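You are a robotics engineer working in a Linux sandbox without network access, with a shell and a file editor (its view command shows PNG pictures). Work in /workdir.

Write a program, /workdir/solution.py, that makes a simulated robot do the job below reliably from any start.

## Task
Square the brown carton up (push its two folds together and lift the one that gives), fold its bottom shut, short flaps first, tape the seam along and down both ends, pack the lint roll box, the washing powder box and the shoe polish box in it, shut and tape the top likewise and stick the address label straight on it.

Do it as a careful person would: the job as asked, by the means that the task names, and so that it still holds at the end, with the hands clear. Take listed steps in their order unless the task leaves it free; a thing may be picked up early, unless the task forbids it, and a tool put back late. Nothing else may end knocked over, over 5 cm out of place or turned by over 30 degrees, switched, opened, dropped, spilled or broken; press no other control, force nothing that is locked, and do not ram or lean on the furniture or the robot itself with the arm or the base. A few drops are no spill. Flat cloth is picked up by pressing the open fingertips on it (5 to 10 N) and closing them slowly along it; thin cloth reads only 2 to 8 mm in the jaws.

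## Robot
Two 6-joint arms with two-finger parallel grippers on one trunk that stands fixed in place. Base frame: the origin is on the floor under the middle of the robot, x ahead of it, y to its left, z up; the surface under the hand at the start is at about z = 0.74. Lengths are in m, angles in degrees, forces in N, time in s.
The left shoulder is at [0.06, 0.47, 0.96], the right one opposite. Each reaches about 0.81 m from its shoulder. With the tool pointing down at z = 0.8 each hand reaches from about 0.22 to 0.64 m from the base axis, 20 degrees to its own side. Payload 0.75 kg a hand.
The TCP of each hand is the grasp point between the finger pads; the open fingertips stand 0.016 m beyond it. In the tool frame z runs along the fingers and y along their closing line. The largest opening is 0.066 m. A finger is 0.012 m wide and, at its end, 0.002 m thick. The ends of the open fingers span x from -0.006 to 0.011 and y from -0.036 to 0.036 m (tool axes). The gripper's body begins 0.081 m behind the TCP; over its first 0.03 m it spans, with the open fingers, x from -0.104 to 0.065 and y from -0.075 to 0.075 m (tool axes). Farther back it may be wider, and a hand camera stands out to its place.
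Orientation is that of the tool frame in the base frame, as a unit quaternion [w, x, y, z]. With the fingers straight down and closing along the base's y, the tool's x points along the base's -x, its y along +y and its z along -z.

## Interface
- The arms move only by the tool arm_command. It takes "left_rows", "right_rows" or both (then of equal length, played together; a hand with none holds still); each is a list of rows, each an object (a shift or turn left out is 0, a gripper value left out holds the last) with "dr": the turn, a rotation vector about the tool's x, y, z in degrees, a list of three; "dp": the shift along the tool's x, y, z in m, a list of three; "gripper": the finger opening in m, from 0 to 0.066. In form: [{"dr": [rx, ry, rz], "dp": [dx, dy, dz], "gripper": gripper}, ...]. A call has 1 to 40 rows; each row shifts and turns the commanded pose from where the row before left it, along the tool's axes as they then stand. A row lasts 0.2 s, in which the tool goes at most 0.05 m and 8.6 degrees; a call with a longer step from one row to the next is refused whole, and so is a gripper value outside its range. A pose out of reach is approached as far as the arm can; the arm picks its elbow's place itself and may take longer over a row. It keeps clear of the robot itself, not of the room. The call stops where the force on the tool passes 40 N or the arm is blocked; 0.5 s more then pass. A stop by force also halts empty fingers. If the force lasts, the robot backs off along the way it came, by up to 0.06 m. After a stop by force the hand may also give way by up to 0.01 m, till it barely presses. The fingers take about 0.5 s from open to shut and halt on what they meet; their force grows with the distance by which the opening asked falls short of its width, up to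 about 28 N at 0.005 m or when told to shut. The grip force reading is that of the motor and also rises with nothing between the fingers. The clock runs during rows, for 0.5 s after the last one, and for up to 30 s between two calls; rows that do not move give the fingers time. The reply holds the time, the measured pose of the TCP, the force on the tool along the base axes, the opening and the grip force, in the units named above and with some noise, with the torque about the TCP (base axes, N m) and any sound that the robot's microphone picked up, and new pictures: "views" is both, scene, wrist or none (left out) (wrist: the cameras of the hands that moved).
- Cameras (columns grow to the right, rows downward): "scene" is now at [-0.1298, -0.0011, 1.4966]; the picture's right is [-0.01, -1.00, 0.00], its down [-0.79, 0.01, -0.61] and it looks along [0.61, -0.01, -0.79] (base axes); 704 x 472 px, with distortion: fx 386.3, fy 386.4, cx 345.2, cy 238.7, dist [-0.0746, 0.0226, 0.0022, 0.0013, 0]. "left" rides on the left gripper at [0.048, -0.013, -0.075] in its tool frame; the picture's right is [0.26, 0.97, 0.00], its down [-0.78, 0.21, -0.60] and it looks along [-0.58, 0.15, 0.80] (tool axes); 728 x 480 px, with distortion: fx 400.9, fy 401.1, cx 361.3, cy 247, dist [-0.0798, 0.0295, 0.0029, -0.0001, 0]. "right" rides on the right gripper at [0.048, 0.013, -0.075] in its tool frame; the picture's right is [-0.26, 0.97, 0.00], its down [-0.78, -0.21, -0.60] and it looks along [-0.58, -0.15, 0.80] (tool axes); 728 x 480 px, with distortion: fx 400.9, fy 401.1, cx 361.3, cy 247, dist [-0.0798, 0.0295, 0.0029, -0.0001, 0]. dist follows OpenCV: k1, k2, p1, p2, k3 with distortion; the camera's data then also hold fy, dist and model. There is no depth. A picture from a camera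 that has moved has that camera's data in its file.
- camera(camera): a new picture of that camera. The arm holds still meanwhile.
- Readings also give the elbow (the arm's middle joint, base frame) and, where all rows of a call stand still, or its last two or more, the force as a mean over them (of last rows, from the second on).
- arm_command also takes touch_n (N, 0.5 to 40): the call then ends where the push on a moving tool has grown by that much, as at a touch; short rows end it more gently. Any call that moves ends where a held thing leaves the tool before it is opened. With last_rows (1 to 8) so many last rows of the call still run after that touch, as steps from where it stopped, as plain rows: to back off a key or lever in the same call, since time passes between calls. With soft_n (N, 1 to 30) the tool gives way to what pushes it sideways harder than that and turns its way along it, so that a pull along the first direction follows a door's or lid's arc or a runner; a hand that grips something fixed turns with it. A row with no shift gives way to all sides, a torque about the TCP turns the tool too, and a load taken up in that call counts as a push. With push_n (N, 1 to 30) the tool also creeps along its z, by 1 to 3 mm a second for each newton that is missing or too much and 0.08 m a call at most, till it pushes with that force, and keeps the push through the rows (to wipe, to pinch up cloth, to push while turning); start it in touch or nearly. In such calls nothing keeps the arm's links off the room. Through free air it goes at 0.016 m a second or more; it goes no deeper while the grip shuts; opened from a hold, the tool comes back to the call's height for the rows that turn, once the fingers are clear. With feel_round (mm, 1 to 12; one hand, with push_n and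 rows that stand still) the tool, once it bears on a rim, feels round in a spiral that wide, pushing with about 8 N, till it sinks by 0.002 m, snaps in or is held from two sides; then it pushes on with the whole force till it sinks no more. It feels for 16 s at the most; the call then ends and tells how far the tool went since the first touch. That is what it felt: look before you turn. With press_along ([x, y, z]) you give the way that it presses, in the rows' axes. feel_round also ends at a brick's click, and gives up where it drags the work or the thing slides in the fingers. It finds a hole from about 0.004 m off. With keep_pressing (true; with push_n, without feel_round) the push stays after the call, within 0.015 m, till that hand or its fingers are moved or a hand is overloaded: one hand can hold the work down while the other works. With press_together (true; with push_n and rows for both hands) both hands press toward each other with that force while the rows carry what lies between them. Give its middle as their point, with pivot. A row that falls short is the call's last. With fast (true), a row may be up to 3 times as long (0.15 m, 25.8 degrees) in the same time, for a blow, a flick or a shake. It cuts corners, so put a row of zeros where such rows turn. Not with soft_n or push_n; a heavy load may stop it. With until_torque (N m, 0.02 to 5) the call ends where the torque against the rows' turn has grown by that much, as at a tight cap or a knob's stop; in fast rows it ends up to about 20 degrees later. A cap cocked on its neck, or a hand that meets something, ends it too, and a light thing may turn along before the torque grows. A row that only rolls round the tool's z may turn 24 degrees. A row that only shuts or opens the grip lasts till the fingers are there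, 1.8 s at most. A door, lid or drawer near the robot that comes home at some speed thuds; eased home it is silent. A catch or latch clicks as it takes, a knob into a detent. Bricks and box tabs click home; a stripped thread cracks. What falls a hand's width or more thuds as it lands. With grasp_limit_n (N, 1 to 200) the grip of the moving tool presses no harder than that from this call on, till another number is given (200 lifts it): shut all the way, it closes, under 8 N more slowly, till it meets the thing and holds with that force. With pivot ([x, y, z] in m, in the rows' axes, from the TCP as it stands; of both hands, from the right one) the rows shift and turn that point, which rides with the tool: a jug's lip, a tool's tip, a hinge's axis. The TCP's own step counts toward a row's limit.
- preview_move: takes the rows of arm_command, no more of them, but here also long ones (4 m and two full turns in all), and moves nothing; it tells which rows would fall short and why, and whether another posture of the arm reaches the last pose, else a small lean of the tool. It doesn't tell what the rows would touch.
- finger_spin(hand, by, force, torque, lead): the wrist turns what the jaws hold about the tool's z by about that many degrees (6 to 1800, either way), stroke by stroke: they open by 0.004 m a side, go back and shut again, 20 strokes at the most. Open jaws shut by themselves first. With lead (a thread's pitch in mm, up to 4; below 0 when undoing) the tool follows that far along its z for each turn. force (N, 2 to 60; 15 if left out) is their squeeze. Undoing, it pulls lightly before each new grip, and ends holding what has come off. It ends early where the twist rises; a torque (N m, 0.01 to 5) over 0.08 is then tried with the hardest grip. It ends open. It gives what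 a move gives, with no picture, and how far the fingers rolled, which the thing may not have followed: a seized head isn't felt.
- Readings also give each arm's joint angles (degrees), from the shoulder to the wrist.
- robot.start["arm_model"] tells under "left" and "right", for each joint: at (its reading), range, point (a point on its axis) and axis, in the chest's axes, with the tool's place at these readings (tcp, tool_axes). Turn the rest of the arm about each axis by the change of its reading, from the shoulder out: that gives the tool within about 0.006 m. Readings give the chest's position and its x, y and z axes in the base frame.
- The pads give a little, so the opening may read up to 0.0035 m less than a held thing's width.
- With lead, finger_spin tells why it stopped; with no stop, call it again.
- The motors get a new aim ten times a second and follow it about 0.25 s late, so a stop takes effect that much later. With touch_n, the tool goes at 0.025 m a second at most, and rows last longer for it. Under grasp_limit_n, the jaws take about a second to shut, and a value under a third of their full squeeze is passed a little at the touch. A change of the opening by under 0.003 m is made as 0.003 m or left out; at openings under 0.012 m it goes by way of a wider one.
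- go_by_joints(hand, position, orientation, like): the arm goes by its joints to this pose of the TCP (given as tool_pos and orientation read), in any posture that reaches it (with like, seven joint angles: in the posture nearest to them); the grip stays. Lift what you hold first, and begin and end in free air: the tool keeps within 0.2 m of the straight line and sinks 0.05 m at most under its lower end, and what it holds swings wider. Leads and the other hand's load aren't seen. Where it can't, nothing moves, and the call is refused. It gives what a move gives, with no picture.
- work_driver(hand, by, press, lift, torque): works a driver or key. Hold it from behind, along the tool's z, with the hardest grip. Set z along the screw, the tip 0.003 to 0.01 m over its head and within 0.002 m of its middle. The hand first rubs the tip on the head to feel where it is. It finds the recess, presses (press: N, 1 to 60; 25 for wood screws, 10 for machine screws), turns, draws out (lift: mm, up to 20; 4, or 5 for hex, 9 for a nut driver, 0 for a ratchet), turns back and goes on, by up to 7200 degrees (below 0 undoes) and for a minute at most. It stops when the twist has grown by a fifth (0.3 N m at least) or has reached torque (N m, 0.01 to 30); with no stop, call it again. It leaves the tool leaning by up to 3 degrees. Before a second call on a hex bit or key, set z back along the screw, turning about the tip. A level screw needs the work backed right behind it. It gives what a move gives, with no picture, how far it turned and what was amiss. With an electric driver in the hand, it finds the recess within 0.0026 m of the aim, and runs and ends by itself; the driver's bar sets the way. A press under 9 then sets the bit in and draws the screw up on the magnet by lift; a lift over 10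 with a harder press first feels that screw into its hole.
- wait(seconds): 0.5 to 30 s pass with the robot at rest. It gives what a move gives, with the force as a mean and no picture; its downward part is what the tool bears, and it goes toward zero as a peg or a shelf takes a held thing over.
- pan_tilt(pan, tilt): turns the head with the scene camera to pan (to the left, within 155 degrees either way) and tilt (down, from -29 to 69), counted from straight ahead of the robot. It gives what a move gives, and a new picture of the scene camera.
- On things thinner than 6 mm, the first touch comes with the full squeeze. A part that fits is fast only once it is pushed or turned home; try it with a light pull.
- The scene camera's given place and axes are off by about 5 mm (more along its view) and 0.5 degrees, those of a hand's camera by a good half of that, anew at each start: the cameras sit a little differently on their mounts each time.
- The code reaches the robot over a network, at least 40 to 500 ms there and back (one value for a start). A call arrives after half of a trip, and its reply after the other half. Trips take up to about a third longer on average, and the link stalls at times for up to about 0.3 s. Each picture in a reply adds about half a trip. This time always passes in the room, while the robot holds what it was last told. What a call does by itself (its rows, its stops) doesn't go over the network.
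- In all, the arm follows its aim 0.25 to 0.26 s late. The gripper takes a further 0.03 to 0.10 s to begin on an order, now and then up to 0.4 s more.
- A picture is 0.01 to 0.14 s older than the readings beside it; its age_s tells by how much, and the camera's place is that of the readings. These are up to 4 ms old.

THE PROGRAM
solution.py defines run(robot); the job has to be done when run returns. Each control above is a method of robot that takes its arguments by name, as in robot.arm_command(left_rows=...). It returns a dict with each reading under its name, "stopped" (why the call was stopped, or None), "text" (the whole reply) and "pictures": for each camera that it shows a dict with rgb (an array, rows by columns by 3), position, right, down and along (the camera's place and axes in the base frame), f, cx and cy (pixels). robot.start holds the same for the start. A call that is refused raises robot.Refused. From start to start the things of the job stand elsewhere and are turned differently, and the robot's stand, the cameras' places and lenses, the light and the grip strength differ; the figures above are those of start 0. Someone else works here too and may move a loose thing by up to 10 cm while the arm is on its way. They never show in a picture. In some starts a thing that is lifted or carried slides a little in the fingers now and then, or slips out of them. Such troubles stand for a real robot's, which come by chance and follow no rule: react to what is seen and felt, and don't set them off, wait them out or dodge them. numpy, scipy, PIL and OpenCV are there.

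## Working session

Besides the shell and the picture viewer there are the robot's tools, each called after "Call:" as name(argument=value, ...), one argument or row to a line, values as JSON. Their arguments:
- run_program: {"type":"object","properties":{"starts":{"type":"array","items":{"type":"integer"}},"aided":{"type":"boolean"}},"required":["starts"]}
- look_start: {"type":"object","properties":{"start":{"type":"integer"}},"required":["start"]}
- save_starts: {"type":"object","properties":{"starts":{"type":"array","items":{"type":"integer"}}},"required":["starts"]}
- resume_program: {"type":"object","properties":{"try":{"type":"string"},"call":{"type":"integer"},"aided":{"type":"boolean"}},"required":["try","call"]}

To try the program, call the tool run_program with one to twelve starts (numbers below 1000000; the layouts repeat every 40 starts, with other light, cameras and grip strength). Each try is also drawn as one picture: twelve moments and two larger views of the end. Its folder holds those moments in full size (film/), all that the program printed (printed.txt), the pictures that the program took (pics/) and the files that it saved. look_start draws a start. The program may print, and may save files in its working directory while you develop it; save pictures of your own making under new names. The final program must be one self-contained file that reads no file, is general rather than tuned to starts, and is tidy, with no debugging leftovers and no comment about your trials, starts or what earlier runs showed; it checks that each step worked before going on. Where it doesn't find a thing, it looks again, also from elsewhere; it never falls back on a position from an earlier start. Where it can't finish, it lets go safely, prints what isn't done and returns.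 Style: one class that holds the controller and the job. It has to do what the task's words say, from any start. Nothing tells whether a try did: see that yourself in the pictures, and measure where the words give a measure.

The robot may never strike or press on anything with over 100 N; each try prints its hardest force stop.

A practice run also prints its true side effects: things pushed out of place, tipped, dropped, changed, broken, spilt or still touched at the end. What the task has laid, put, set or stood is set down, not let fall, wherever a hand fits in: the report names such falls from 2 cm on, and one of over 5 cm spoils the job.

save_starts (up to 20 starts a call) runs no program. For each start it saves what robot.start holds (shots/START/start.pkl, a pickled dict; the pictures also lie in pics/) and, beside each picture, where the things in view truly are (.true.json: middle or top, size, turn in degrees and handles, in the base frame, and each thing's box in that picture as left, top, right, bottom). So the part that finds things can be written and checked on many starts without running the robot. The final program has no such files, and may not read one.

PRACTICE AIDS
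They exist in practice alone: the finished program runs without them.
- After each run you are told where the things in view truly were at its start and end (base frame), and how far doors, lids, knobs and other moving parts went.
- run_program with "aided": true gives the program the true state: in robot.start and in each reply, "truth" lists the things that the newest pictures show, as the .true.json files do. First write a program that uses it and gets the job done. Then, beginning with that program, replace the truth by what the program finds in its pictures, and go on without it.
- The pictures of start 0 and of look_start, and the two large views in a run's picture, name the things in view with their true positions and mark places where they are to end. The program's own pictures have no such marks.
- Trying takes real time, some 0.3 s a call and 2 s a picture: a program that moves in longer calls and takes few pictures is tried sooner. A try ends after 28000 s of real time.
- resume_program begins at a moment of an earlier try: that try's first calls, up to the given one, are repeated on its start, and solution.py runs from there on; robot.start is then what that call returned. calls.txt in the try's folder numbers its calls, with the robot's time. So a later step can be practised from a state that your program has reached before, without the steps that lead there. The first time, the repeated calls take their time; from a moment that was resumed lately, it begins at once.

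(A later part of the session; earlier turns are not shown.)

```bash
cd /workdir && cat src/f_boxes.py src/g_square.py
```

```text
    # Sliding and carrying things

    def sliding(self, name, goal, hand, spot):
        """Waypoints that slide a thing to a goal with the fingertips pressed on a spot of its top, if the hand can do that."""
        start, top = self.things[name], TABLE + (GOODS[name][1][2] if name in GOODS else 0.006)
        ends = [vec(*place[:2], top) + turn(Z, place[2] - start[2]) @ spot for place in (start, goal)]
        for (pitch, spin), skew in itertools.product(DRAGGING, (0, 25, -25, 45, -45)):
            axes = sloping(heading(azimuth(ends[0] - shoulder(hand)) + skew), pitch) @ turn(Z, spin)
            path = [at(ends[0] + 0.045 * Z, axes), *(at(end, axes, force=-6 * Z) for end in ends), at(ends[1] + 0.045 * Z, axes)]
            if min(ends[0][0], ends[1][0]) > 0.22 and self.workable(hand, path, opening=0, ignore=[name]):
                return path
        return None

    def plan_slide(self, name, goal):
        """The paths by which one hand slides a box, or both hands the flat carton, to a goal."""
        start = self.things[name]
        if name in GOODS:
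            paths = ((hand, self.sliding(name, goal, hand, 0.012 * heading(azimuth(start - goal)))) for hand in HANDS)
            return next(({hand: path} for hand, path in paths if path), None)
        paths = {}
        for hand, out, near in itertools.product(HANDS, (0.155, 0.13, 0.1), (0, -0.05, 0.05)):
            paths[hand] = paths.get(hand) or self.sliding(name, goal, hand, turn(Z, start[2]) @ vec(-out * SIDE[hand], near, 0))
        return paths if all(paths.values()) else None

    def slide(self, name, goal):
        paths, before = self.plan_slide(name, goal), self.things[name]
        if paths is None:
            raise Failed("the carton is out of reach")
        for hand, path in paths.items():
            self.approach(hand, path, 0)
        if not self.refine(name, "scene") or np.linalg.norm((self.things[name] - before)[:2]) > 0.015:
            self.look_again(name)
            if np.linalg.norm((self.things[name] - before)[:2]) > 0.015:
                return
            for hand, path in paths.items():
                self.approach(hand, path)
        self.move({hand: [shifted(path[1], 0.015 * Z)] for hand, path in paths.items()})
        self.settle(*paths)
        self.move({hand: [shifted(path[1], NONE), path[1]] for hand, path in paths.items()}, step=0.008, hold=1)
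        self.move({hand: path[2:3] for hand, path in paths.items()}, step=0.006, angle=2, hold=1)
        self.settle(*paths, but=[Z], within=0.004)
        self.move({hand: [shifted(path[2], NONE), path[3]] for hand, path in paths.items()}, step=0.01)
        self.note(name, goal); log("slid", name, before, goal)
        self.look_again(name); self.say(name)

    def look_again(self, name, hand=None):
        """Measures a thing with the camera of a hand that has just let it go, or else searches for it."""
        there = hand and self.refine(name, hand)
        self.rest(*HANDS)
        if not there:
            self.locate(name)

    def holding(self, place, grip, lift=0.0):
        """The waypoint at which a hand with this grip has its box at a place."""
        axes = turn(Z, place[2])
        return at(vec(*place[:2], TABLE + lift) + axes @ grip[0], axes @ grip[1], NONE)

    def box_grips(self, name, place, leans=LEANS, least=0.001, zones=()):
        """The hands and tool poses (in the box's axes) that can take a box at a place."""
        size = GOODS[name][1]
        for lean, way, hand in itertools.product(leans, (0, 180), sorted(HANDS, key=lambda hand: SIDE[hand] * place[1])):
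            back = np.interp(lean, (-45, -10, 10, 20, 25, 45), (-0.015, 0, 0, -0.011, 0.008, 0.015))
            grip = turn(Z, way) @ vec(-back, 0, size[2] - 0.008), turn(Z, way) @ turn(Y, -lean) @ DOWN
            low = self.holding(place, grip)
            if inverse(hand, low, 0.015) and self.workable(hand, [shifted(low, 0.06 * Z), low], least, opening=OPEN, ignore=[name], extra=zones):
                yield hand, grip

    def plan_carry(self, name, choices, ignore=()):
        """The first of the choices of hand, grip and goal that works, with the least height at which the box gets there."""
        start, size = self.things[name], GOODS[name][1]
        others = [box for key, box in self.obstacles.items() if not key.startswith(name)]
        for hand, grip, goal in choices:
            goal = vec(*goal[:2], start[2] + wrap(goal[2] - start[2]))
            way = [on_table(place, size) for place in np.linspace(start, goal, 12)]
            lift = 0.015 + max([0] + [box[0][2] + box[2][2] + 0.005 - TABLE for box in others if clearance(way, [box]) < 0.01])
            path = [self.holding(place, grip, z) for place, z in
                    ((start, 0.06), (start, 0), (start, lift), (goal, lift), (goal, 0), (goal, max(lift, 0.06)))]
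            if self.trace(hand, path[-2:]) and self.workable(hand, path, 0.001, opening=OPEN, ignore=[name, *ignore]):
                return hand, grip, goal, lift, path
        return None

    def lies_well(self, name, place, zones, leans, spare=0.0):
        """Whether a box at a place is outside the zones, and a hand can take it there with one of the leans, if any are given."""
        return (clearance([on_table(place, GOODS[name][1])], zones) > 0.002 + spare
                and (not leans or any(self.box_grips(name, place, leans, 0.001 + 0.7 * spare, zones))))

    def parking(self, name, zones, leans):
        """Choices of hand, grip and goal that bring a box to a free place where it lies well, the nearest first."""
        start, size = self.things[name], GOODS[name][1]
        grips = list(self.box_grips(name, start))
        others = self.blocks_of(*(set(SHAPES) - {name}), "carton", "other work")
        spots = [vec(x, y) for x in np.arange(0.275, 0.66, 0.015) for y in np.arange(-0.38, 0.37, 0.02)]
        spots.sort(key=lambda spot: np.linalg.norm(spot - start[:2]) + (abs(spot[1]) < 0.13) + 0.2 * (spot[1] < -0.35))
        for twists, spot, hand in itertools.product(((0, 35, -35), (70, -70, 105, -105)), spots, {hand: None for hand, _ in grips}):
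            outward = spot - shoulder(hand)[:2]
            for goal in (vec(*spot, 0.7 * azimuth(outward) + twist) for twist in twists):
                if (np.linalg.norm(outward) < (0.6 if leans == PACKING_LEANS else 0.69) and clearance([on_table(goal, size)], others) > 0.025
                        and self.lies_well(name, goal, zones, leans, 0.01)):
                    yield from ((hand, grip, goal + 180 * Z * (grip[1][0, 0] > 0)) for owner, grip in grips if owner == hand)

    def sliding_place(self, name, zones, leans):
        """The nearest place to which a box can be slid so that it lies well, even if it stays a little behind."""
        start, size = self.things[name], GOODS[name][1]
        others = self.blocks_of(*(set(SHAPES) - {name}), "carton")
        least = min(0.012, clearance(self.blocks_of(name), others) - 0.002)
        for distance, way in itertools.product((0.04, 0.07, 0.1, 0.14, 0.18), range(60, 420, 15)):
            change = distance * heading(way)
            if (clearance([on_table(start + change * share, size) for share in np.linspace(0.2, 1, 5)], others) > least
                    and all(self.lies_well(name, start + change - lag * heading(way), zones, leans, 0.004) for lag in (0, 0.015))
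                    and self.plan_slide(name, start + change)):
                return start + change
        return None

    def take_box(self, name, hand, grip, path):
        """Grips a box and lifts it a little; false if it is no longer there."""
        size = GOODS[name][1]
        self.approach(hand, path, OPEN)
        if not self.refine(name, hand):
            return False
        low = self.holding(self.things[name], grip)
        if not self.trace(hand, [self.aim[hand], shifted(low, 0.04 * Z), low, *path[2:]], self.aim_joints[hand]):
            return False
        self.go(hand, shifted(low, 0.04 * Z))
        self.settle(hand, within=0.0015)
        if self.go(hand, shifted(low, 0.028 * Z)) and self.go(hand, low, step=0.005, touch_n=22):
            self.settle(hand)
            self.set_grip(hand, 0, 10)
        if not size[2] - 0.006 < self.width(hand) < size[1] + 0.004:
            self.let_go(hand)
            return False
        self.forget(name)
        self.way_back[hand] = [shifted(low, 0.06 * Z), low]
        body = rod(vec(size[1] - size[0], 0, size[2]) / 2, vec(size[0] - size[1], 0, size[2]) / 2, size[1] / 2, 3)
        self.held[hand], self.payload[hand] = placed(body, (-grip[1].T @ grip[0], grip[1].T)), (1.0, NONE)
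        return True

    def let_go(self, hand, opening=OPEN, away=0.06 * Z):
        self.held[hand], self.payload[hand] = np.zeros((0, 4)), (0.0, NONE)
        self.way_back.pop(hand, None)
        self.set_grip(hand, opening)
        self.shift(hand, away)

    def carry_box(self, name, hand, grip, goal, lift, path):
        if self.take_box(name, hand, grip, path):
            if self.go(hand, *path[2:4], shifted(path[4], 0.01 * Z), step=0.015, angle=5):
                self.go(hand, path[4], step=0.005)
            self.let_go(hand)
            self.note(name, goal); log("carried", name, goal); self.peek(name)
        self.look_again(name, hand)

    def move_box(self, name, *demands):
        """Carries or slides a box so that it meets an earlier demand (zones and leans) than it does now; false if it can't."""
        for demand in itertools.takewhile(lambda demand: not self.lies_well(name, self.things[name], *demand), demands):
            plan = self.plan_carry(name, self.parking(name, *demand))
            if plan:
                self.carry_box(name, *plan)
                return True
            goal = self.sliding_place(name, *demand)
            if goal is not None:
                self.slide(name, goal)
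                return True
        return False

    def boxes_in(self, zones):
        """The boxes on the table that reach into the zones, from right to left."""
        return sorted((name for name in GOODS if name in self.things and not self.lies_well(name, self.things[name], zones, None)),
                      key=lambda name: self.things[name][1])

    def clear(self, zones):
        """Takes the boxes out of the zones."""
        for _ in range(8):
            if not any(self.move_box(name, (zones, None), ([], LEANS)) for name in self.boxes_in(zones)):
                break
        if self.boxes_in(zones):
            raise Failed("the boxes can't be cleared away")

    # Squaring the carton up

    def shutting_place(self):
        room = [clearance(self.blocks_of("gun", "label"), [on_table(place, (2 * LONG, 2 * SHORT, 0.1)),
                                                           on_table(place, (0.36, 0.07, 0.1))]) for place in SHUTTING]
        return SHUTTING[np.minimum(room, 0.035).argmax()]

    def at_folds(self, place, gap=0.0, lift=0.0, angle=0.0, push=0.0):
        """Waypoints with a fingertip at each fold of the flat carton, as it opens by an angle."""
        along, fold = heading(place[2]), 0.15 * (Z * sin(angle) + heading(place[2]) * (1 - cos(angle)))
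        middle, thrust = vec(*place[:2], TABLE + lift), push * unit(FLAT[0] * along - fold)
        return {hand: at(middle - SIDE[hand] * along * (FLAT[0] / 2 + gap) + rise, turn(along, 0.45 * max(0, lean - 10))
                         @ frame(SIDE[hand] * along * sin(lean) - Z * cos(lean), y=along), FOLD_TIP[hand], SIDE[hand] * thrust)
                for hand, lean, rise in (("left", max(10, angle - 50), (0.003 + 0.0001 * angle) * Z), ("right", 6, fold + 0.008 * Z))}

    def at_corners(self, tube, gap=0.0, lift=0.0, effort=0.0):
        """Waypoints with the left fingertips behind the opened carton's left fold, and the right ones astride its right fold."""
        along, angle = heading(tube[2]), tube[3]
        push, press = (effort * np.interp(angle, (30, 75, 92, 128), forces) for forces in ((5, 5, 5, 0), (2, 4, 19, 13)))
        corner = vec(*tube[:2], TABLE + 0.006 + lift) - 0.112 * along + 0.152 * (Z * sin(angle) - along * cos(angle))
        inward = 0.035 + 0.02 * cos(max(angle, 60)) / sin(max(angle, 60)) - gap
        return {"left": loaded(self.at_folds(tube[:3] - FOLD_SHIFT * along, gap, lift + self.felt["left"], angle)["left"],
                               -(push + effort) * along - effort * Z),
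                "right": at(corner + inward * along, frame(along * sin(30) - Z * cos(30), y=along),
                            vec(0.0025, CORNER_OPENING["right"] / 2, 0.016), push * along - press * Z)}

    def opening_paths(self, place):
        return self.each_hand([self.at_folds(place, 0.014, 0.07)] + [self.at_folds(place, 0.014, 0.01, angle) for angle in (0, 25, 50, 72)])

    def raising_paths(self, tube, goal):
        return self.each_hand([self.at_corners(tube, 0.012, 0.05), self.at_corners(tube, 0.012, 0.01), self.at_corners(goal, 0.012, 0.01)])

    def squarable(self, place):
        """Whether the arms can open the flat carton at a place, raise it there and stand it up."""
        opened, square = (vec(*(place + shift * heading(place[2])), angle) for shift, angle in ((FOLD_SHIFT, 22), (-0.01, 92)))
        return (all(self.workable(hand, paths[hand], ignore=["flat", *GOODS], opening=FOLD_OPENING[hand])
                    for paths in (self.opening_paths(place), self.raising_paths(opened, square)) for hand in HANDS)
                and self.workable("right", self.standing_path(vec(*(place - 0.04 * heading(place[2])), 80))))

    def squaring_zones(self, place):
        """The parts of the table that are needed to bring the flat carton to a place, square it there and stand it up."""
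        shutting = self.shutting_place()
        return ([blocks("flat", via)[0] for via in np.linspace(self.things["flat"], place, 5)[1:]]
                + [on_table(place, (0.45, 0.06, 0.1)), on_table((STANDING + shutting) / 2, (0.26, 0.2, 0.1))])

    def squaring_place(self, bother):
        """The place to square the carton at: clear of the gun, the feeder and most boxes, and worth the bother of sliding it."""
        start, fixed, choices = self.things["flat"], self.blocks_of("gun", "label"), []
        least = min(0.008, clearance(fixed, blocks("flat", start)))
        grid = itertools.product(np.arange(0.34, 0.43, 0.02), np.arange(-0.18, 0.03, 0.015), range(78, 126, 6))
        for place in [start, *np.array(list(grid))]:
            zones = self.squaring_zones(place)
            if place[0] > 0.332 and footprint(zones[3])[:, 0].min() > 0.19 and clearance(fixed, zones[3:]) > 0:
                in_the_way = sum(clearance(self.blocks_of(name), zones) < 0.002 for name in GOODS)
                choices.append((in_the_way + max(0, 2 - clearance(fixed, zones[3:]) / 0.01) + abs(place[2] - 100) / 100
                                + max(0, least - clearance(fixed, zones)) / 0.003 + abs(place[1] + 0.08) * 3
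                                + bother * (place is not start), tuple(place)))
        for _, place in sorted(choices):
            if self.squarable(vec(*place)):
                return vec(*place)
        raise Failed("there is no room to square the carton")

    def make_room(self):
        """Clears the boxes away and slides the flat carton to where it can be squared."""
        for bother in (0.4, 0.8, 1.5, 2, 3, 5, 9, 20):
            place, shutting = self.squaring_place(bother), self.shutting_place()
            self.clear(self.squaring_zones(place) + [on_table(place, (0.1, 0.07, 0.1), (0.22, 0)),
                                                     on_table(shutting, (0.26, 0.19, 0.1)), on_table(shutting, (0.38, 0.08, 0.1))])
            if np.all(np.abs(place - self.things["flat"]) < (0.008, 0.008, 3)):
                return
            self.slide("flat", place)
        raise Failed("the flat carton doesn't get to a free place")

    def open_up(self, push):
        """Pushes the folds together and lifts the right one; tells by what angle the carton stays open.

        Only a push on the upper layer opens it, so the right hand's inner finger rests on top as a depth gauge."""
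        before = self.things["flat"]
        for hand, path in self.opening_paths(before).items():
            self.approach(hand, path, FOLD_OPENING[hand])
        if not self.refine("flat", "scene", *HANDS) or np.linalg.norm(self.things["flat"][:2] - before[:2]) > 0.012:
            return 0
        place = self.things["flat"]
        self.together(self.at_folds(place, 0.014, 0.01))
        self.settle(*HANDS, within=0.0015)
        self.move({hand: [loaded(low, -2 * Z)] for hand, low in self.at_folds(place, 0.014, -0.008).items()}, step=0.005, hold=2)
        self.felt = {hand: self.pose(hand)[0][2] - low[0][2] for hand, low in self.at_folds(place).items()}
        log("lifts", self.felt)

        def fold(stages, down=0.0):
            self.move({hand: [loaded(self.at_folds(place, 0, self.felt[hand], *stage)[hand], -down * Z * (hand == "right"))
                              for stage in stages] for hand in HANDS}, step=0.005, hold=1)
            return np.linalg.norm(self.point("left") - self.point("right"))

        fold([(0, 3)], 2)
        span = fold([(0, push)], 2)
        fold([(5, push)])
        fold([(11, push)])
        gives = fold([(20, 12), (35, 7)]) < span - 0.007; log("gives", span - np.linalg.norm(self.point("left") - self.point("right")))
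        stages = [(45, 5), (60, 5), (72, 4), (60, 2), (45, 0), (35, 0)] if gives else [(0, 5), (0, 0)]
        fold(stages)
        self.together(*(self.at_folds(place, 0.012, lift, stages[-1][0]) for lift in (0.005, 0.06)))
        self.things["tube"] = vec(*(place + FOLD_SHIFT * heading(place[2])), 22)
        self.forget("flat")
        self.enclose_tube()
        return self.find_tube()

    def enclose_tube(self):
        self.obstacles["carton"] = bounds(tube_model(self.things["tube"])[0], self.things["tube"][2])

    def tube_stayed(self):
        """Measures the carton on its side past the arms; false if it is no longer where it was."""
        before = self.things["tube"]
        place, quality = fit_card(self.look(), tube_model, [before], (0.02, 0.02, 8, 10))
        log("tube", place, quality); self.say()
        stayed = quality > 0.15 and np.all(np.abs(place - before) < (0.015, 0.015, 7, 10))
        if stayed:
            self.things["tube"] = (before + place) / 2
        return stayed

    def find_tube(self):
        """Measures the carton on its side with the arms out of the way, and tells by what angle it is open."""
        self.rest(*HANDS)
        guesses = [vec(*self.things["tube"][:3], angle) for angle in (4, 18, 32, 50, 70, 85, 100)]
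        for view in self.views():
            place, quality = fit_card(view, tube_model, guesses, (0.02, 0.02, 8, 10), search=True)
            log("found tube", place, quality); self.say()
            if quality > 0.18:
                self.things["tube"] = place
                self.enclose_tube()
                return place[3]
        raise Failed("the carton is lost from sight")

    def overbend(self, end):
        """Raises the opened carton by its folds, then carries its top past square and back, so that the creases stay square.

        The right hand first presses a sagging carton lower, which brings the outer finger surely behind the fold."""
        def stages():
            tube = vec(*self.things["tube"][:3], np.interp(self.things["tube"][3], (0, 12, 30, 70, 180), (0, 10, 15, 70, 180)))
            along = heading(tube[2])
            shift = np.clip(along @ (tube[:3] - self.things["flat"]) + 0.01, 0, max(0, 75 - tube[3]) * 0.004)
            return np.r_[np.linspace(tube, (*(tube[:3] - shift * along), 75), 6), [(*(tube[:3] - shift * along), 92)]]

        for hand, path in self.raising_paths(*stages()[[0, -1]]).items():
            self.approach(hand, path, CORNER_OPENING[hand])
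        if not self.tube_stayed():
            return
        tubes = stages()
        along = heading(tubes[0, 2])
        self.together(self.at_corners(tubes[0], 0.012, 0.01))
        self.settle(*HANDS)
        self.together(self.at_corners(tubes[0], 0.012), self.at_corners(tubes[0]), step=0.005, hold=1); self.peek()
        self.together(*(self.at_corners(tube, effort=1) for tube in tubes), step=0.006, hold=1); self.peek()
        self.go("left", *(shifted(self.aim["left"], out * along + up * Z) for out, up in ((0.01, 0.01), (0.03, 0.1), (0.14, 0.16))))
        self.go("right", *(self.at_corners(vec(*tubes[-1, :3], angle), effort=1)["right"] for angle in np.linspace(100, end, 5)), step=0.008, hold=1); self.peek()
        self.go("right", *(self.at_corners(vec(*tubes[-1, :3], angle), gap, lift)["right"] for angle, gap, lift in
                           ((120, 0, 0), (105, 0, 0), (92, 0.003, 0.003), (92, 0.025, 0.06))), step=0.008)

    def square_up(self):
        angle, push, end = 0, 15, 131
        for _ in range(10):
            if angle < 7:
                self.make_room(); self.mark("flat")
                angle, push = self.open_up(push), min(push + 1, 20); self.mark("opened")
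            else:
                self.overbend(end)
                angle = self.find_tube()
                if abs(angle - 90) < end - 115:
                    return
                end = min(end + 4 * (angle > 50), 142)
            if angle < 7:
                self.rest(*HANDS)
                self.forget("carton")
                self.locate("flat", *GOODS)
        raise Failed("the carton doesn't stay square")

    def standing_path(self, tube):
        """The right hand's waypoints that lift the carton by its upper bottom flap and stand it on its top flaps."""
        along, ahead = heading(tube[2]), heading(tube[2] - 90)
        first = vec(*tube[:2], TABLE + 0.003) + 0.153 * (Z * sin(tube[3]) - along * cos(tube[3])) - 0.104 * ahead
        last = vec(*STANDING[:2], 0) + SHORT * heading(STANDING[2] - 100)

        def hold(point, yaw, pitch):
            return at(point, turn(Z, yaw - 90) @ turn(Y, pitch) @ frame(X, x=-Y), NONE)

        path = [hold(first - 0.07 * ahead + 0.03 * Z, tube[2], 35), hold(first, tube[2], 35)]
        for share, pitch, z in ((0.06, 50, 0.23), (0.23, 70, 0.28), (0.5, 88, 0.285), (0.9, 100, 0.26), (1, 98, 0.236),
                                (1, 92, 0.229), (1, 85, 0.285)):
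            point = first + (last - first) * share
            path.append(hold(vec(*point[:2], TABLE + z), tube[2] + (STANDING[2] - tube[2]) * share, pitch))
        return path

    def stand_up(self):
        for _ in range(4):
            self.approach("right", self.standing_path(self.things["tube"]), OPEN)
            if self.tube_stayed():
                path = self.standing_path(self.things["tube"])
                self.pinch("right", path[:2])
                if self.width("right") > 0.001 and self.go("right", *path[2:-1], step=0.012, angle=4, hold=1):
                    self.set_grip("right", 0.05)
                    self.go("right", path[-1])
                    break
                self.let_go("right", away=0.03 * Z - 0.05 * self.aim["right"][1][:, 2])
            self.find_tube()
        self.stand(STANDING, 0)
        self.carton[3] = -12
        self.find_carton()
```

```bash
cd /workdir && cat src/j_pack.py src/l_job.py
```

```text
    # Turning the carton over

    def at_ends(self, place, height, force=0.0, gap=0.0, roll=None):
        """Waypoints that hold the carton by its end walls. Given a roll, the right fingers are open to turn it."""
        centre, along = vec(*place[:2], TABLE + height), heading(place[2])
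        if roll is None:
            left, right = slanting(-along, 50), slanting(along, -25)
        else:
            left, right = slanting(-along, 8, 78), turn(along, 25 - roll) @ frame(along - 0.14 * cos(roll) * Z, x=Z)
        return {hand: at(centre - SIDE[hand] * along * (LONG + gap), axes, TIP, SIDE[hand] * along * force)
                for hand, axes in zip(HANDS, (left, right))}

    def turning(self, start, goal):
        """The stages in which the hands take the carton off its top flaps and set it on its bottom."""
        low, high = 0.072, 2 * WALL + FLAP - 0.072
        return ([self.at_ends(start, high + lift, force, gap, 0)
                 for lift, force, gap in ((0.04, 0, 0.025), (0, 0, 0.012), (0, 0, 0), (0, SQUEEZE, 0), (0.025, SQUEEZE, 0))]
                + [self.at_ends(goal, 0.02 + SHORT * sin(roll) + max(high * cos(roll), -low * cos(roll)), SQUEEZE, 0, roll)
                   for roll in (15, 35, 60, 120, 150, 180)]
                + [self.at_ends(goal, low + lift, force, gap, 180)
                   for lift, force, gap in ((0, SQUEEZE, 0), (0, 0, 0), (0, 0, 0.015), (0.05, 0, 0.03))])

    def turning_place(self):
        fixed = self.blocks_of("gun", "label")

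        def merit(place):
            hands = np.concatenate([placed(hand_spheres(OPEN), stage[hand]) for stage in self.turning(place, place) for hand in HANDS])
            room = min(clearance(fixed, [on_table(place, (2 * LONG, 0.24, 0.1))]), *(gap_to(hands, box) for box in fixed))
            return min(room, 0.022) - np.linalg.norm((place - PACKING) * (0.06, 0.06, 0.0003))

        for place in sorted((PACKING + (0, y, yaw) for y in np.linspace(-0.09, 0.06, 11) for yaw in range(-12, 19, 6)), key=merit)[::-1]:
            if all(self.trace(hand, path) for stages in (self.turning(place, place), self.lifting(place))
                   for hand, path in self.each_hand(stages).items()):
                return place
        raise Failed("there is no room to turn the carton over")

    def packing_place(self):
        def merit(place):
            room = clearance(self.blocks_of("gun", "label"), [on_table(place, (2 * LONG, 2 * SHORT, 0.1))])
            return min(room, 0.015) - np.linalg.norm((place - PACKING) * (0.1, 0.25, 0.0003))

        return max((PACKING + (x, y, yaw) for x in (0, -0.015, -0.03) for y in np.linspace(0, -0.05, 6) for yaw in (0, 8, 15)), key=merit)

    def each_hand(self, stages):
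        return {hand: [stage[hand] for stage in stages] for hand in HANDS}

    def lifting(self, goal):
        """The stages in which the hands carry the shut carton between them to a goal."""
        half = (0.06, 0, 0.03), (0.02, 0, 0.012), (0.02, 0, 0), (0.02, SQUEEZE, 0), (0.032, SQUEEZE, 0)
        return [self.at_ends(place, self.height - TABLE + lift, force, gap) for place, order in ((self.carton, half), (goal, half[::-1]))
                for lift, force, gap in order]

    def lift_across(self, goal):
        self.get_ready(lambda: self.each_hand(self.lifting(goal)), 0)
        stages = self.lifting(goal)
        self.together(*stages[:2])
        self.settle(*HANDS, within=0.004)
        self.together(*stages[2:6], step=0.008, angle=4); self.peek()
        self.together(*stages[6:], step=0.008); self.peek()
        self.carton[:3] = goal
        self.enclose()

    def fetch_boxes(self, place):
        """Takes away the boxes that would hinder turning the carton at a place, or be hard to reach while it is packed."""
        zones = [on_table(self.packing_place(), (0.24, 0.225, 0.18), (0, -0.028)), on_table(place, (0.24, 0.27, 0.01)),
                 on_table(place, (0.21, 0.17, 0.01), (-0.215, -0.01))]
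        for name in GOODS:
            if name in self.boxes_in(zones) or self.things[name][1] > -0.08:
                for _ in range(5):
                    if not self.move_box(name, *itertools.product((zones, []), (PACKING_LEANS, LEANS))):
                        break
        self.clear(zones)

    def turn_over(self):
        goal = self.turning_place()
        self.fetch_boxes(goal); self.mark("fetched")
        self.lift_across(goal); self.mark("across")
        self.get_ready(lambda: self.each_hand(self.turning(self.carton, goal)), 0, OPEN)
        stages = self.turning(self.carton, goal)
        self.together(*stages[:2])
        self.settle(*HANDS)
        self.together(*stages[2:5], step=0.006); self.peek()
        self.together(*stages[5:8], step=0.01, angle=5); self.peek()
        self.together(*stages[8:11], step=0.01, angle=5); self.peek()
        self.together(*stages[11:], step=0.006); self.peek()
        self.stand(goal, 90)
        self.find_carton()
        self.centre_carton(0.01)

    def centre_carton(self, within=0.018):
        """Brings the open carton to the place for packing if it has strayed from there."""
        if np.any(np.abs(self.carton[:3] - self.packing_place()) > vec(1.2, 1, 500) * within):
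            self.carry_carton(self.packing_place())
            self.let_go("right", 0.05)
            self.find_carton()

    def bend_left_flap(self, start, angle):
        """Bends the far long flap out of the hand's way or back up, while the left hand holds the carton."""
        def plan():
            axes = sloping(heading(self.carton[2] - 5), 60 if angle < start else 42)
            hold = at(self.on_flap(RIGHT, 0, 0.03, 0.02), sloping(heading(self.carton[2] + 180), 78), NONE)
            path = []
            for share, via in zip(np.linspace(0.3, 1, 6), np.linspace(start, angle, 6)):
                force = share * self.on_flap(LEFT, via, 0, clear=1) - share * self.on_flap(LEFT, via, 0)
                path.append(at(self.on_flap(LEFT, via, 0.058, 0.01, -0.003), axes, TIP, 8 * force) if angle < start else
                            at(self.on_flap(LEFT, via, FLAP, -0.01, 0.006), axes, NONE, -2.3 * force))
            first = shifted(path[0], 0.015 * np.sign(start - angle) * self.rim()[2])
            last = shifted(path[-2], 0.015 * np.sign(start - angle) * self.rim()[2] + 0.07 * Z)
            return {"left": [shifted(hold, 0.09 * Z), hold, *(loaded(hold, -waypoint[2][:3] * (1, 1, 0) - 4 * Z) for waypoint in path), hold],
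                    "right": [shifted(first, 0.05 * Z), first, *path, last]}

        paths = self.get_ready(plan, 0.045, 0)
        self.pinch("left", paths["left"][:2])
        self.go("right", *paths["right"][:2])
        self.settle("right")
        self.move({hand: path[2:-1] for hand, path in paths.items()}, step=0.006, hold=1); self.peek()
        if angle > start:
            self.settle("right", within=0.003, rounds=2); self.peek()
        self.move({hand: path[-1:] for hand, path in paths.items()}, step=0.008); self.peek()
        self.let_go("left", 0.045, 0.09 * Z)
        self.carton[4 + LEFT] = -46 if angle < start else -8
        self.enclose()
        self.find_carton()

    # Packing. The boxes go in crosswise, side by side from the near end on, which leaves the far flap room to swing.

    def stowing(self, name, grip, stages):
        """Waypoints that hold a box at places along the carton, lifted over its floor and tilted toward its near end."""
        middle, along, right = self.rim()
        yaw, path = self.carton[2] + 90 * np.sign(grip[1][0, 0]), []
        for slot, lift, tilt in stages:
            centre = vec(*(middle + along * slot - right * min(0.017, 0.066 - GOODS[name][1][0] / 2))[:2], TABLE + FLOOR + lift)
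            place, axes, _ = self.holding((*centre[:2], yaw), grip, FLOOR + lift)
            edge, swing = centre - np.sign(tilt) * along * GOODS[name][1][1] / 2, turn(-right, tilt)
            path.append(at(edge + swing @ (place - edge), swing @ axes, NONE))
        return path

    def way_in(self, name, hand, grip):
        """The waypoints from over the carton to the first free slot (five of them) and out again."""
        slot = min(0.045, self.filled - 0.012 - GOODS[name][1][1] / 2)
        entry = min(slot - 0.018, 0.02)
        first, last = np.interp((entry, slot), *TILTS)
        return self.stowing(name, grip, [
            (0, 0.19, 16 * SIDE[hand]), (entry, 0.08, first), (entry, 0.02, first), (slot, 0.005, last), (slot, -0.003, last),
            (slot - 0.04 * sin(last), 0.04, last), (0, 0.08, 0), (0, 0.18, 16 * SIDE[hand])])

    def packed_at(self, name):
        """Where along the carton a box lies in it, if it does."""
        colour, size = GOODS[name]
        self.find_carton()
        grid, like = from_above(self.look(), colour, TABLE + FLOOR + size[2])
        s, t, _ = ((grid[like > 0] - self.carton[:3]) @ turn(Z, self.carton[2])).T
        s = s[(np.abs(s) < LONG) & (np.abs(t) < SHORT)]; log("packed", name, len(s), len(s) and np.percentile(s, (8, 92))); self.say(name)
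        return np.percentile(s, (8, 92)).mean() if len(s) > 25 else None

    def lower_in(self, name, hand, grip):
        """Sets the held box down in the first free slot, farther back if it comes to rest on its neighbour."""
        for _ in range(3):
            path = self.way_in(name, hand, grip)
            if not self.go(hand, path[1], step=0.012):
                break
            self.settle(hand)
            self.go(hand, *path[2:4], step=0.008, angle=3)
            self.go(hand, loaded(path[4], -3.5 * Z), step=0.003, hold=1); self.peek(name); log("above", self.pose(hand)[0] - path[4][0])
            if self.pose(hand)[0][2] < path[4][0][2] + 0.012:
                break
            self.filled -= 0.012
        self.let_go(hand, GOODS[name][1][1] + 0.01, NONE)
        self.go(hand, *path[5:-1], step=0.008, angle=4)
        self.go(hand, path[-1])

    def pack_box(self, name, hand, grip):
        if self.take_box(name, hand, grip, [self.holding(self.things[name], grip, lift) for lift in (0.06, 0)]):
            self.shift(hand, 0.06 * Z); self.mark("held")
            path = self.get_ready(lambda: {hand: self.way_in(name, hand, grip)}, None)[hand]
            if self.width(hand) > 0.03:
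                self.go(hand, path[0], step=0.012)
                self.lower_in(name, hand, grip)
                slot = self.packed_at(name)
                if slot is not None:
                    del self.things[name]
                    return self.close_ranks(name, slot)
            self.let_go(hand, away=NONE)
        self.look_again(name, hand)

    def advance(self, name):
        """Packs a box, or brings it to where it can be taken better; false if neither can be done yet."""
        for hand, grip in self.box_grips(name, self.things[name], PACKING_LEANS):
            if self.trace(hand, self.way_in(name, hand, grip)):
                self.pack_box(name, hand, grip)
                return True
        return self.move_box(name, ([], PACKING_LEANS), ([], LEANS))

    def pack(self):
        for _ in range(18):
            waiting = [name for name in GOODS if name in self.things]
            if not waiting:
                return
            if not any(map(self.advance, waiting)):
                self.rest(*HANDS)
                self.locate(*waiting)
                if not any(map(self.advance, waiting)):
                    break
            self.mark("pack")
        raise Failed("the boxes can't be packed")

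    def close_ranks(self, name, slot):
        """Pushes a box toward the near end, with two fingertips so that it stays square, while the left hand backs the carton."""
        def plan():
            middle, along, right = self.rim()
            point, stages = vec(*(middle - right * 0.015)[:2], TABLE + 0.026), []
            first, last = max(slot - width / 2 - 0.026, -0.085), self.filled - width - 0.009
            for s, z, force in ((-0.02, 0.18, 0), (first, 0.07, 0), (first, 0, 0), (last, 0, 3), (last - 0.02, 0.01, 0),
                                (-0.03, 0.08, 0), (-0.02, 0.18, 0)):
                tilt = np.interp(s, (-0.085, -0.03, 0, 0.06), (-22, 0, 12, 27))
                axes = turn(-right, tilt) @ frame(-Z - 0.05 * right, x=-along)
                stages.append({"right": at(point + along * (s - z * sin(tilt)) + z * Z, axes, force=force * along),
                               "left": self.at_ends(self.carton, 0.072 + z / 4, force, z / 6, 180)["left"]})
            return dict(reversed(self.each_hand(stages).items()))

        width = GOODS[name][1][1]
        for _ in range(3):
            self.centre_carton()
            paths = self.get_ready(plan, 0.045, 0)
            self.move({hand: path[:2] for hand, path in paths.items()})
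            self.settle(*HANDS)
            self.move({hand: path[2:4] for hand, path in paths.items()}, step=0.008, angle=3, hold=1); self.peek(*GOODS)
            self.move({hand: path[4:-1] for hand, path in paths.items()}, step=0.008, angle=4)
            self.move({hand: path[-1:] for hand, path in paths.items()})
            slot = self.packed_at(name)
            if slot is None:
                raise Failed(f"the {name} doesn't lie flat in the carton")
            if slot + width / 2 > self.filled - 0.007:
                break
        self.filled = min(self.filled - width, slot - width / 2 + 0.002); log("filled", self.filled, slot)

    # The job

    def shut(self):
        self.carry_carton(self.shutting_place()); self.mark("carried")
        self.fold_flaps()

    def fill(self):
        self.bend_left_flap(0, -80); self.mark("splayed")
        self.pack()
        self.bend_left_flap(-50, -3)

    def survey(self):
        self.calibrate()
        self.locate("gun", "label", "flat", *GOODS); self.check()
        self.forget("unseen")
        self.gun_home = self.things["gun"]

    def withdraw(self, hand):
        """Sets down what the hand still carries and takes it clear."""
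        if hand == "right" and self.gun is not None:
            self.shift(hand, 0.1 * Z)
            self.put_gun_back()
        elif hand in self.way_back:
            self.approach(hand, self.way_back[hand])
            self.go(hand, *self.way_back[hand], step=0.008)
            self.let_go(hand)
        elif self.room(hand, [self.joints(hand)])[0] < 0.02:
            self.let_go(hand, away=NONE)
            self.shift(hand, 0.04 * (Z - self.aim[hand][1][:, 2]))
        self.rest(hand)

    def work(self):
        steps_left = [("find the things", self.survey), ("square the carton up", self.square_up), ("stand it up", self.stand_up),
                      ("fold the bottom", self.shut), ("tape the bottom", self.tape), ("turn it over", self.turn_over),
                      ("pack the boxes", self.fill), ("fold the top", self.shut), ("tape the top", self.tape),
                      ("stick the label on", self.stick_label)]; self.skip(steps_left)
        try:
            while steps_left:
                steps_left[0][1]()
                steps_left.pop(0); self.stage()
            self.rest(*HANDS)
        except (Failed, self.robot.Refused) as trouble:
            print(f"Stopped: {trouble}. Not done: " + ", ".join(name for name, _ in steps_left)); self.trace_back()
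            for hand in reversed(HANDS):
                with contextlib.suppress(Failed, self.robot.Refused):
                    self.withdraw(hand)


def run(robot):
    Packer(robot).work()
```

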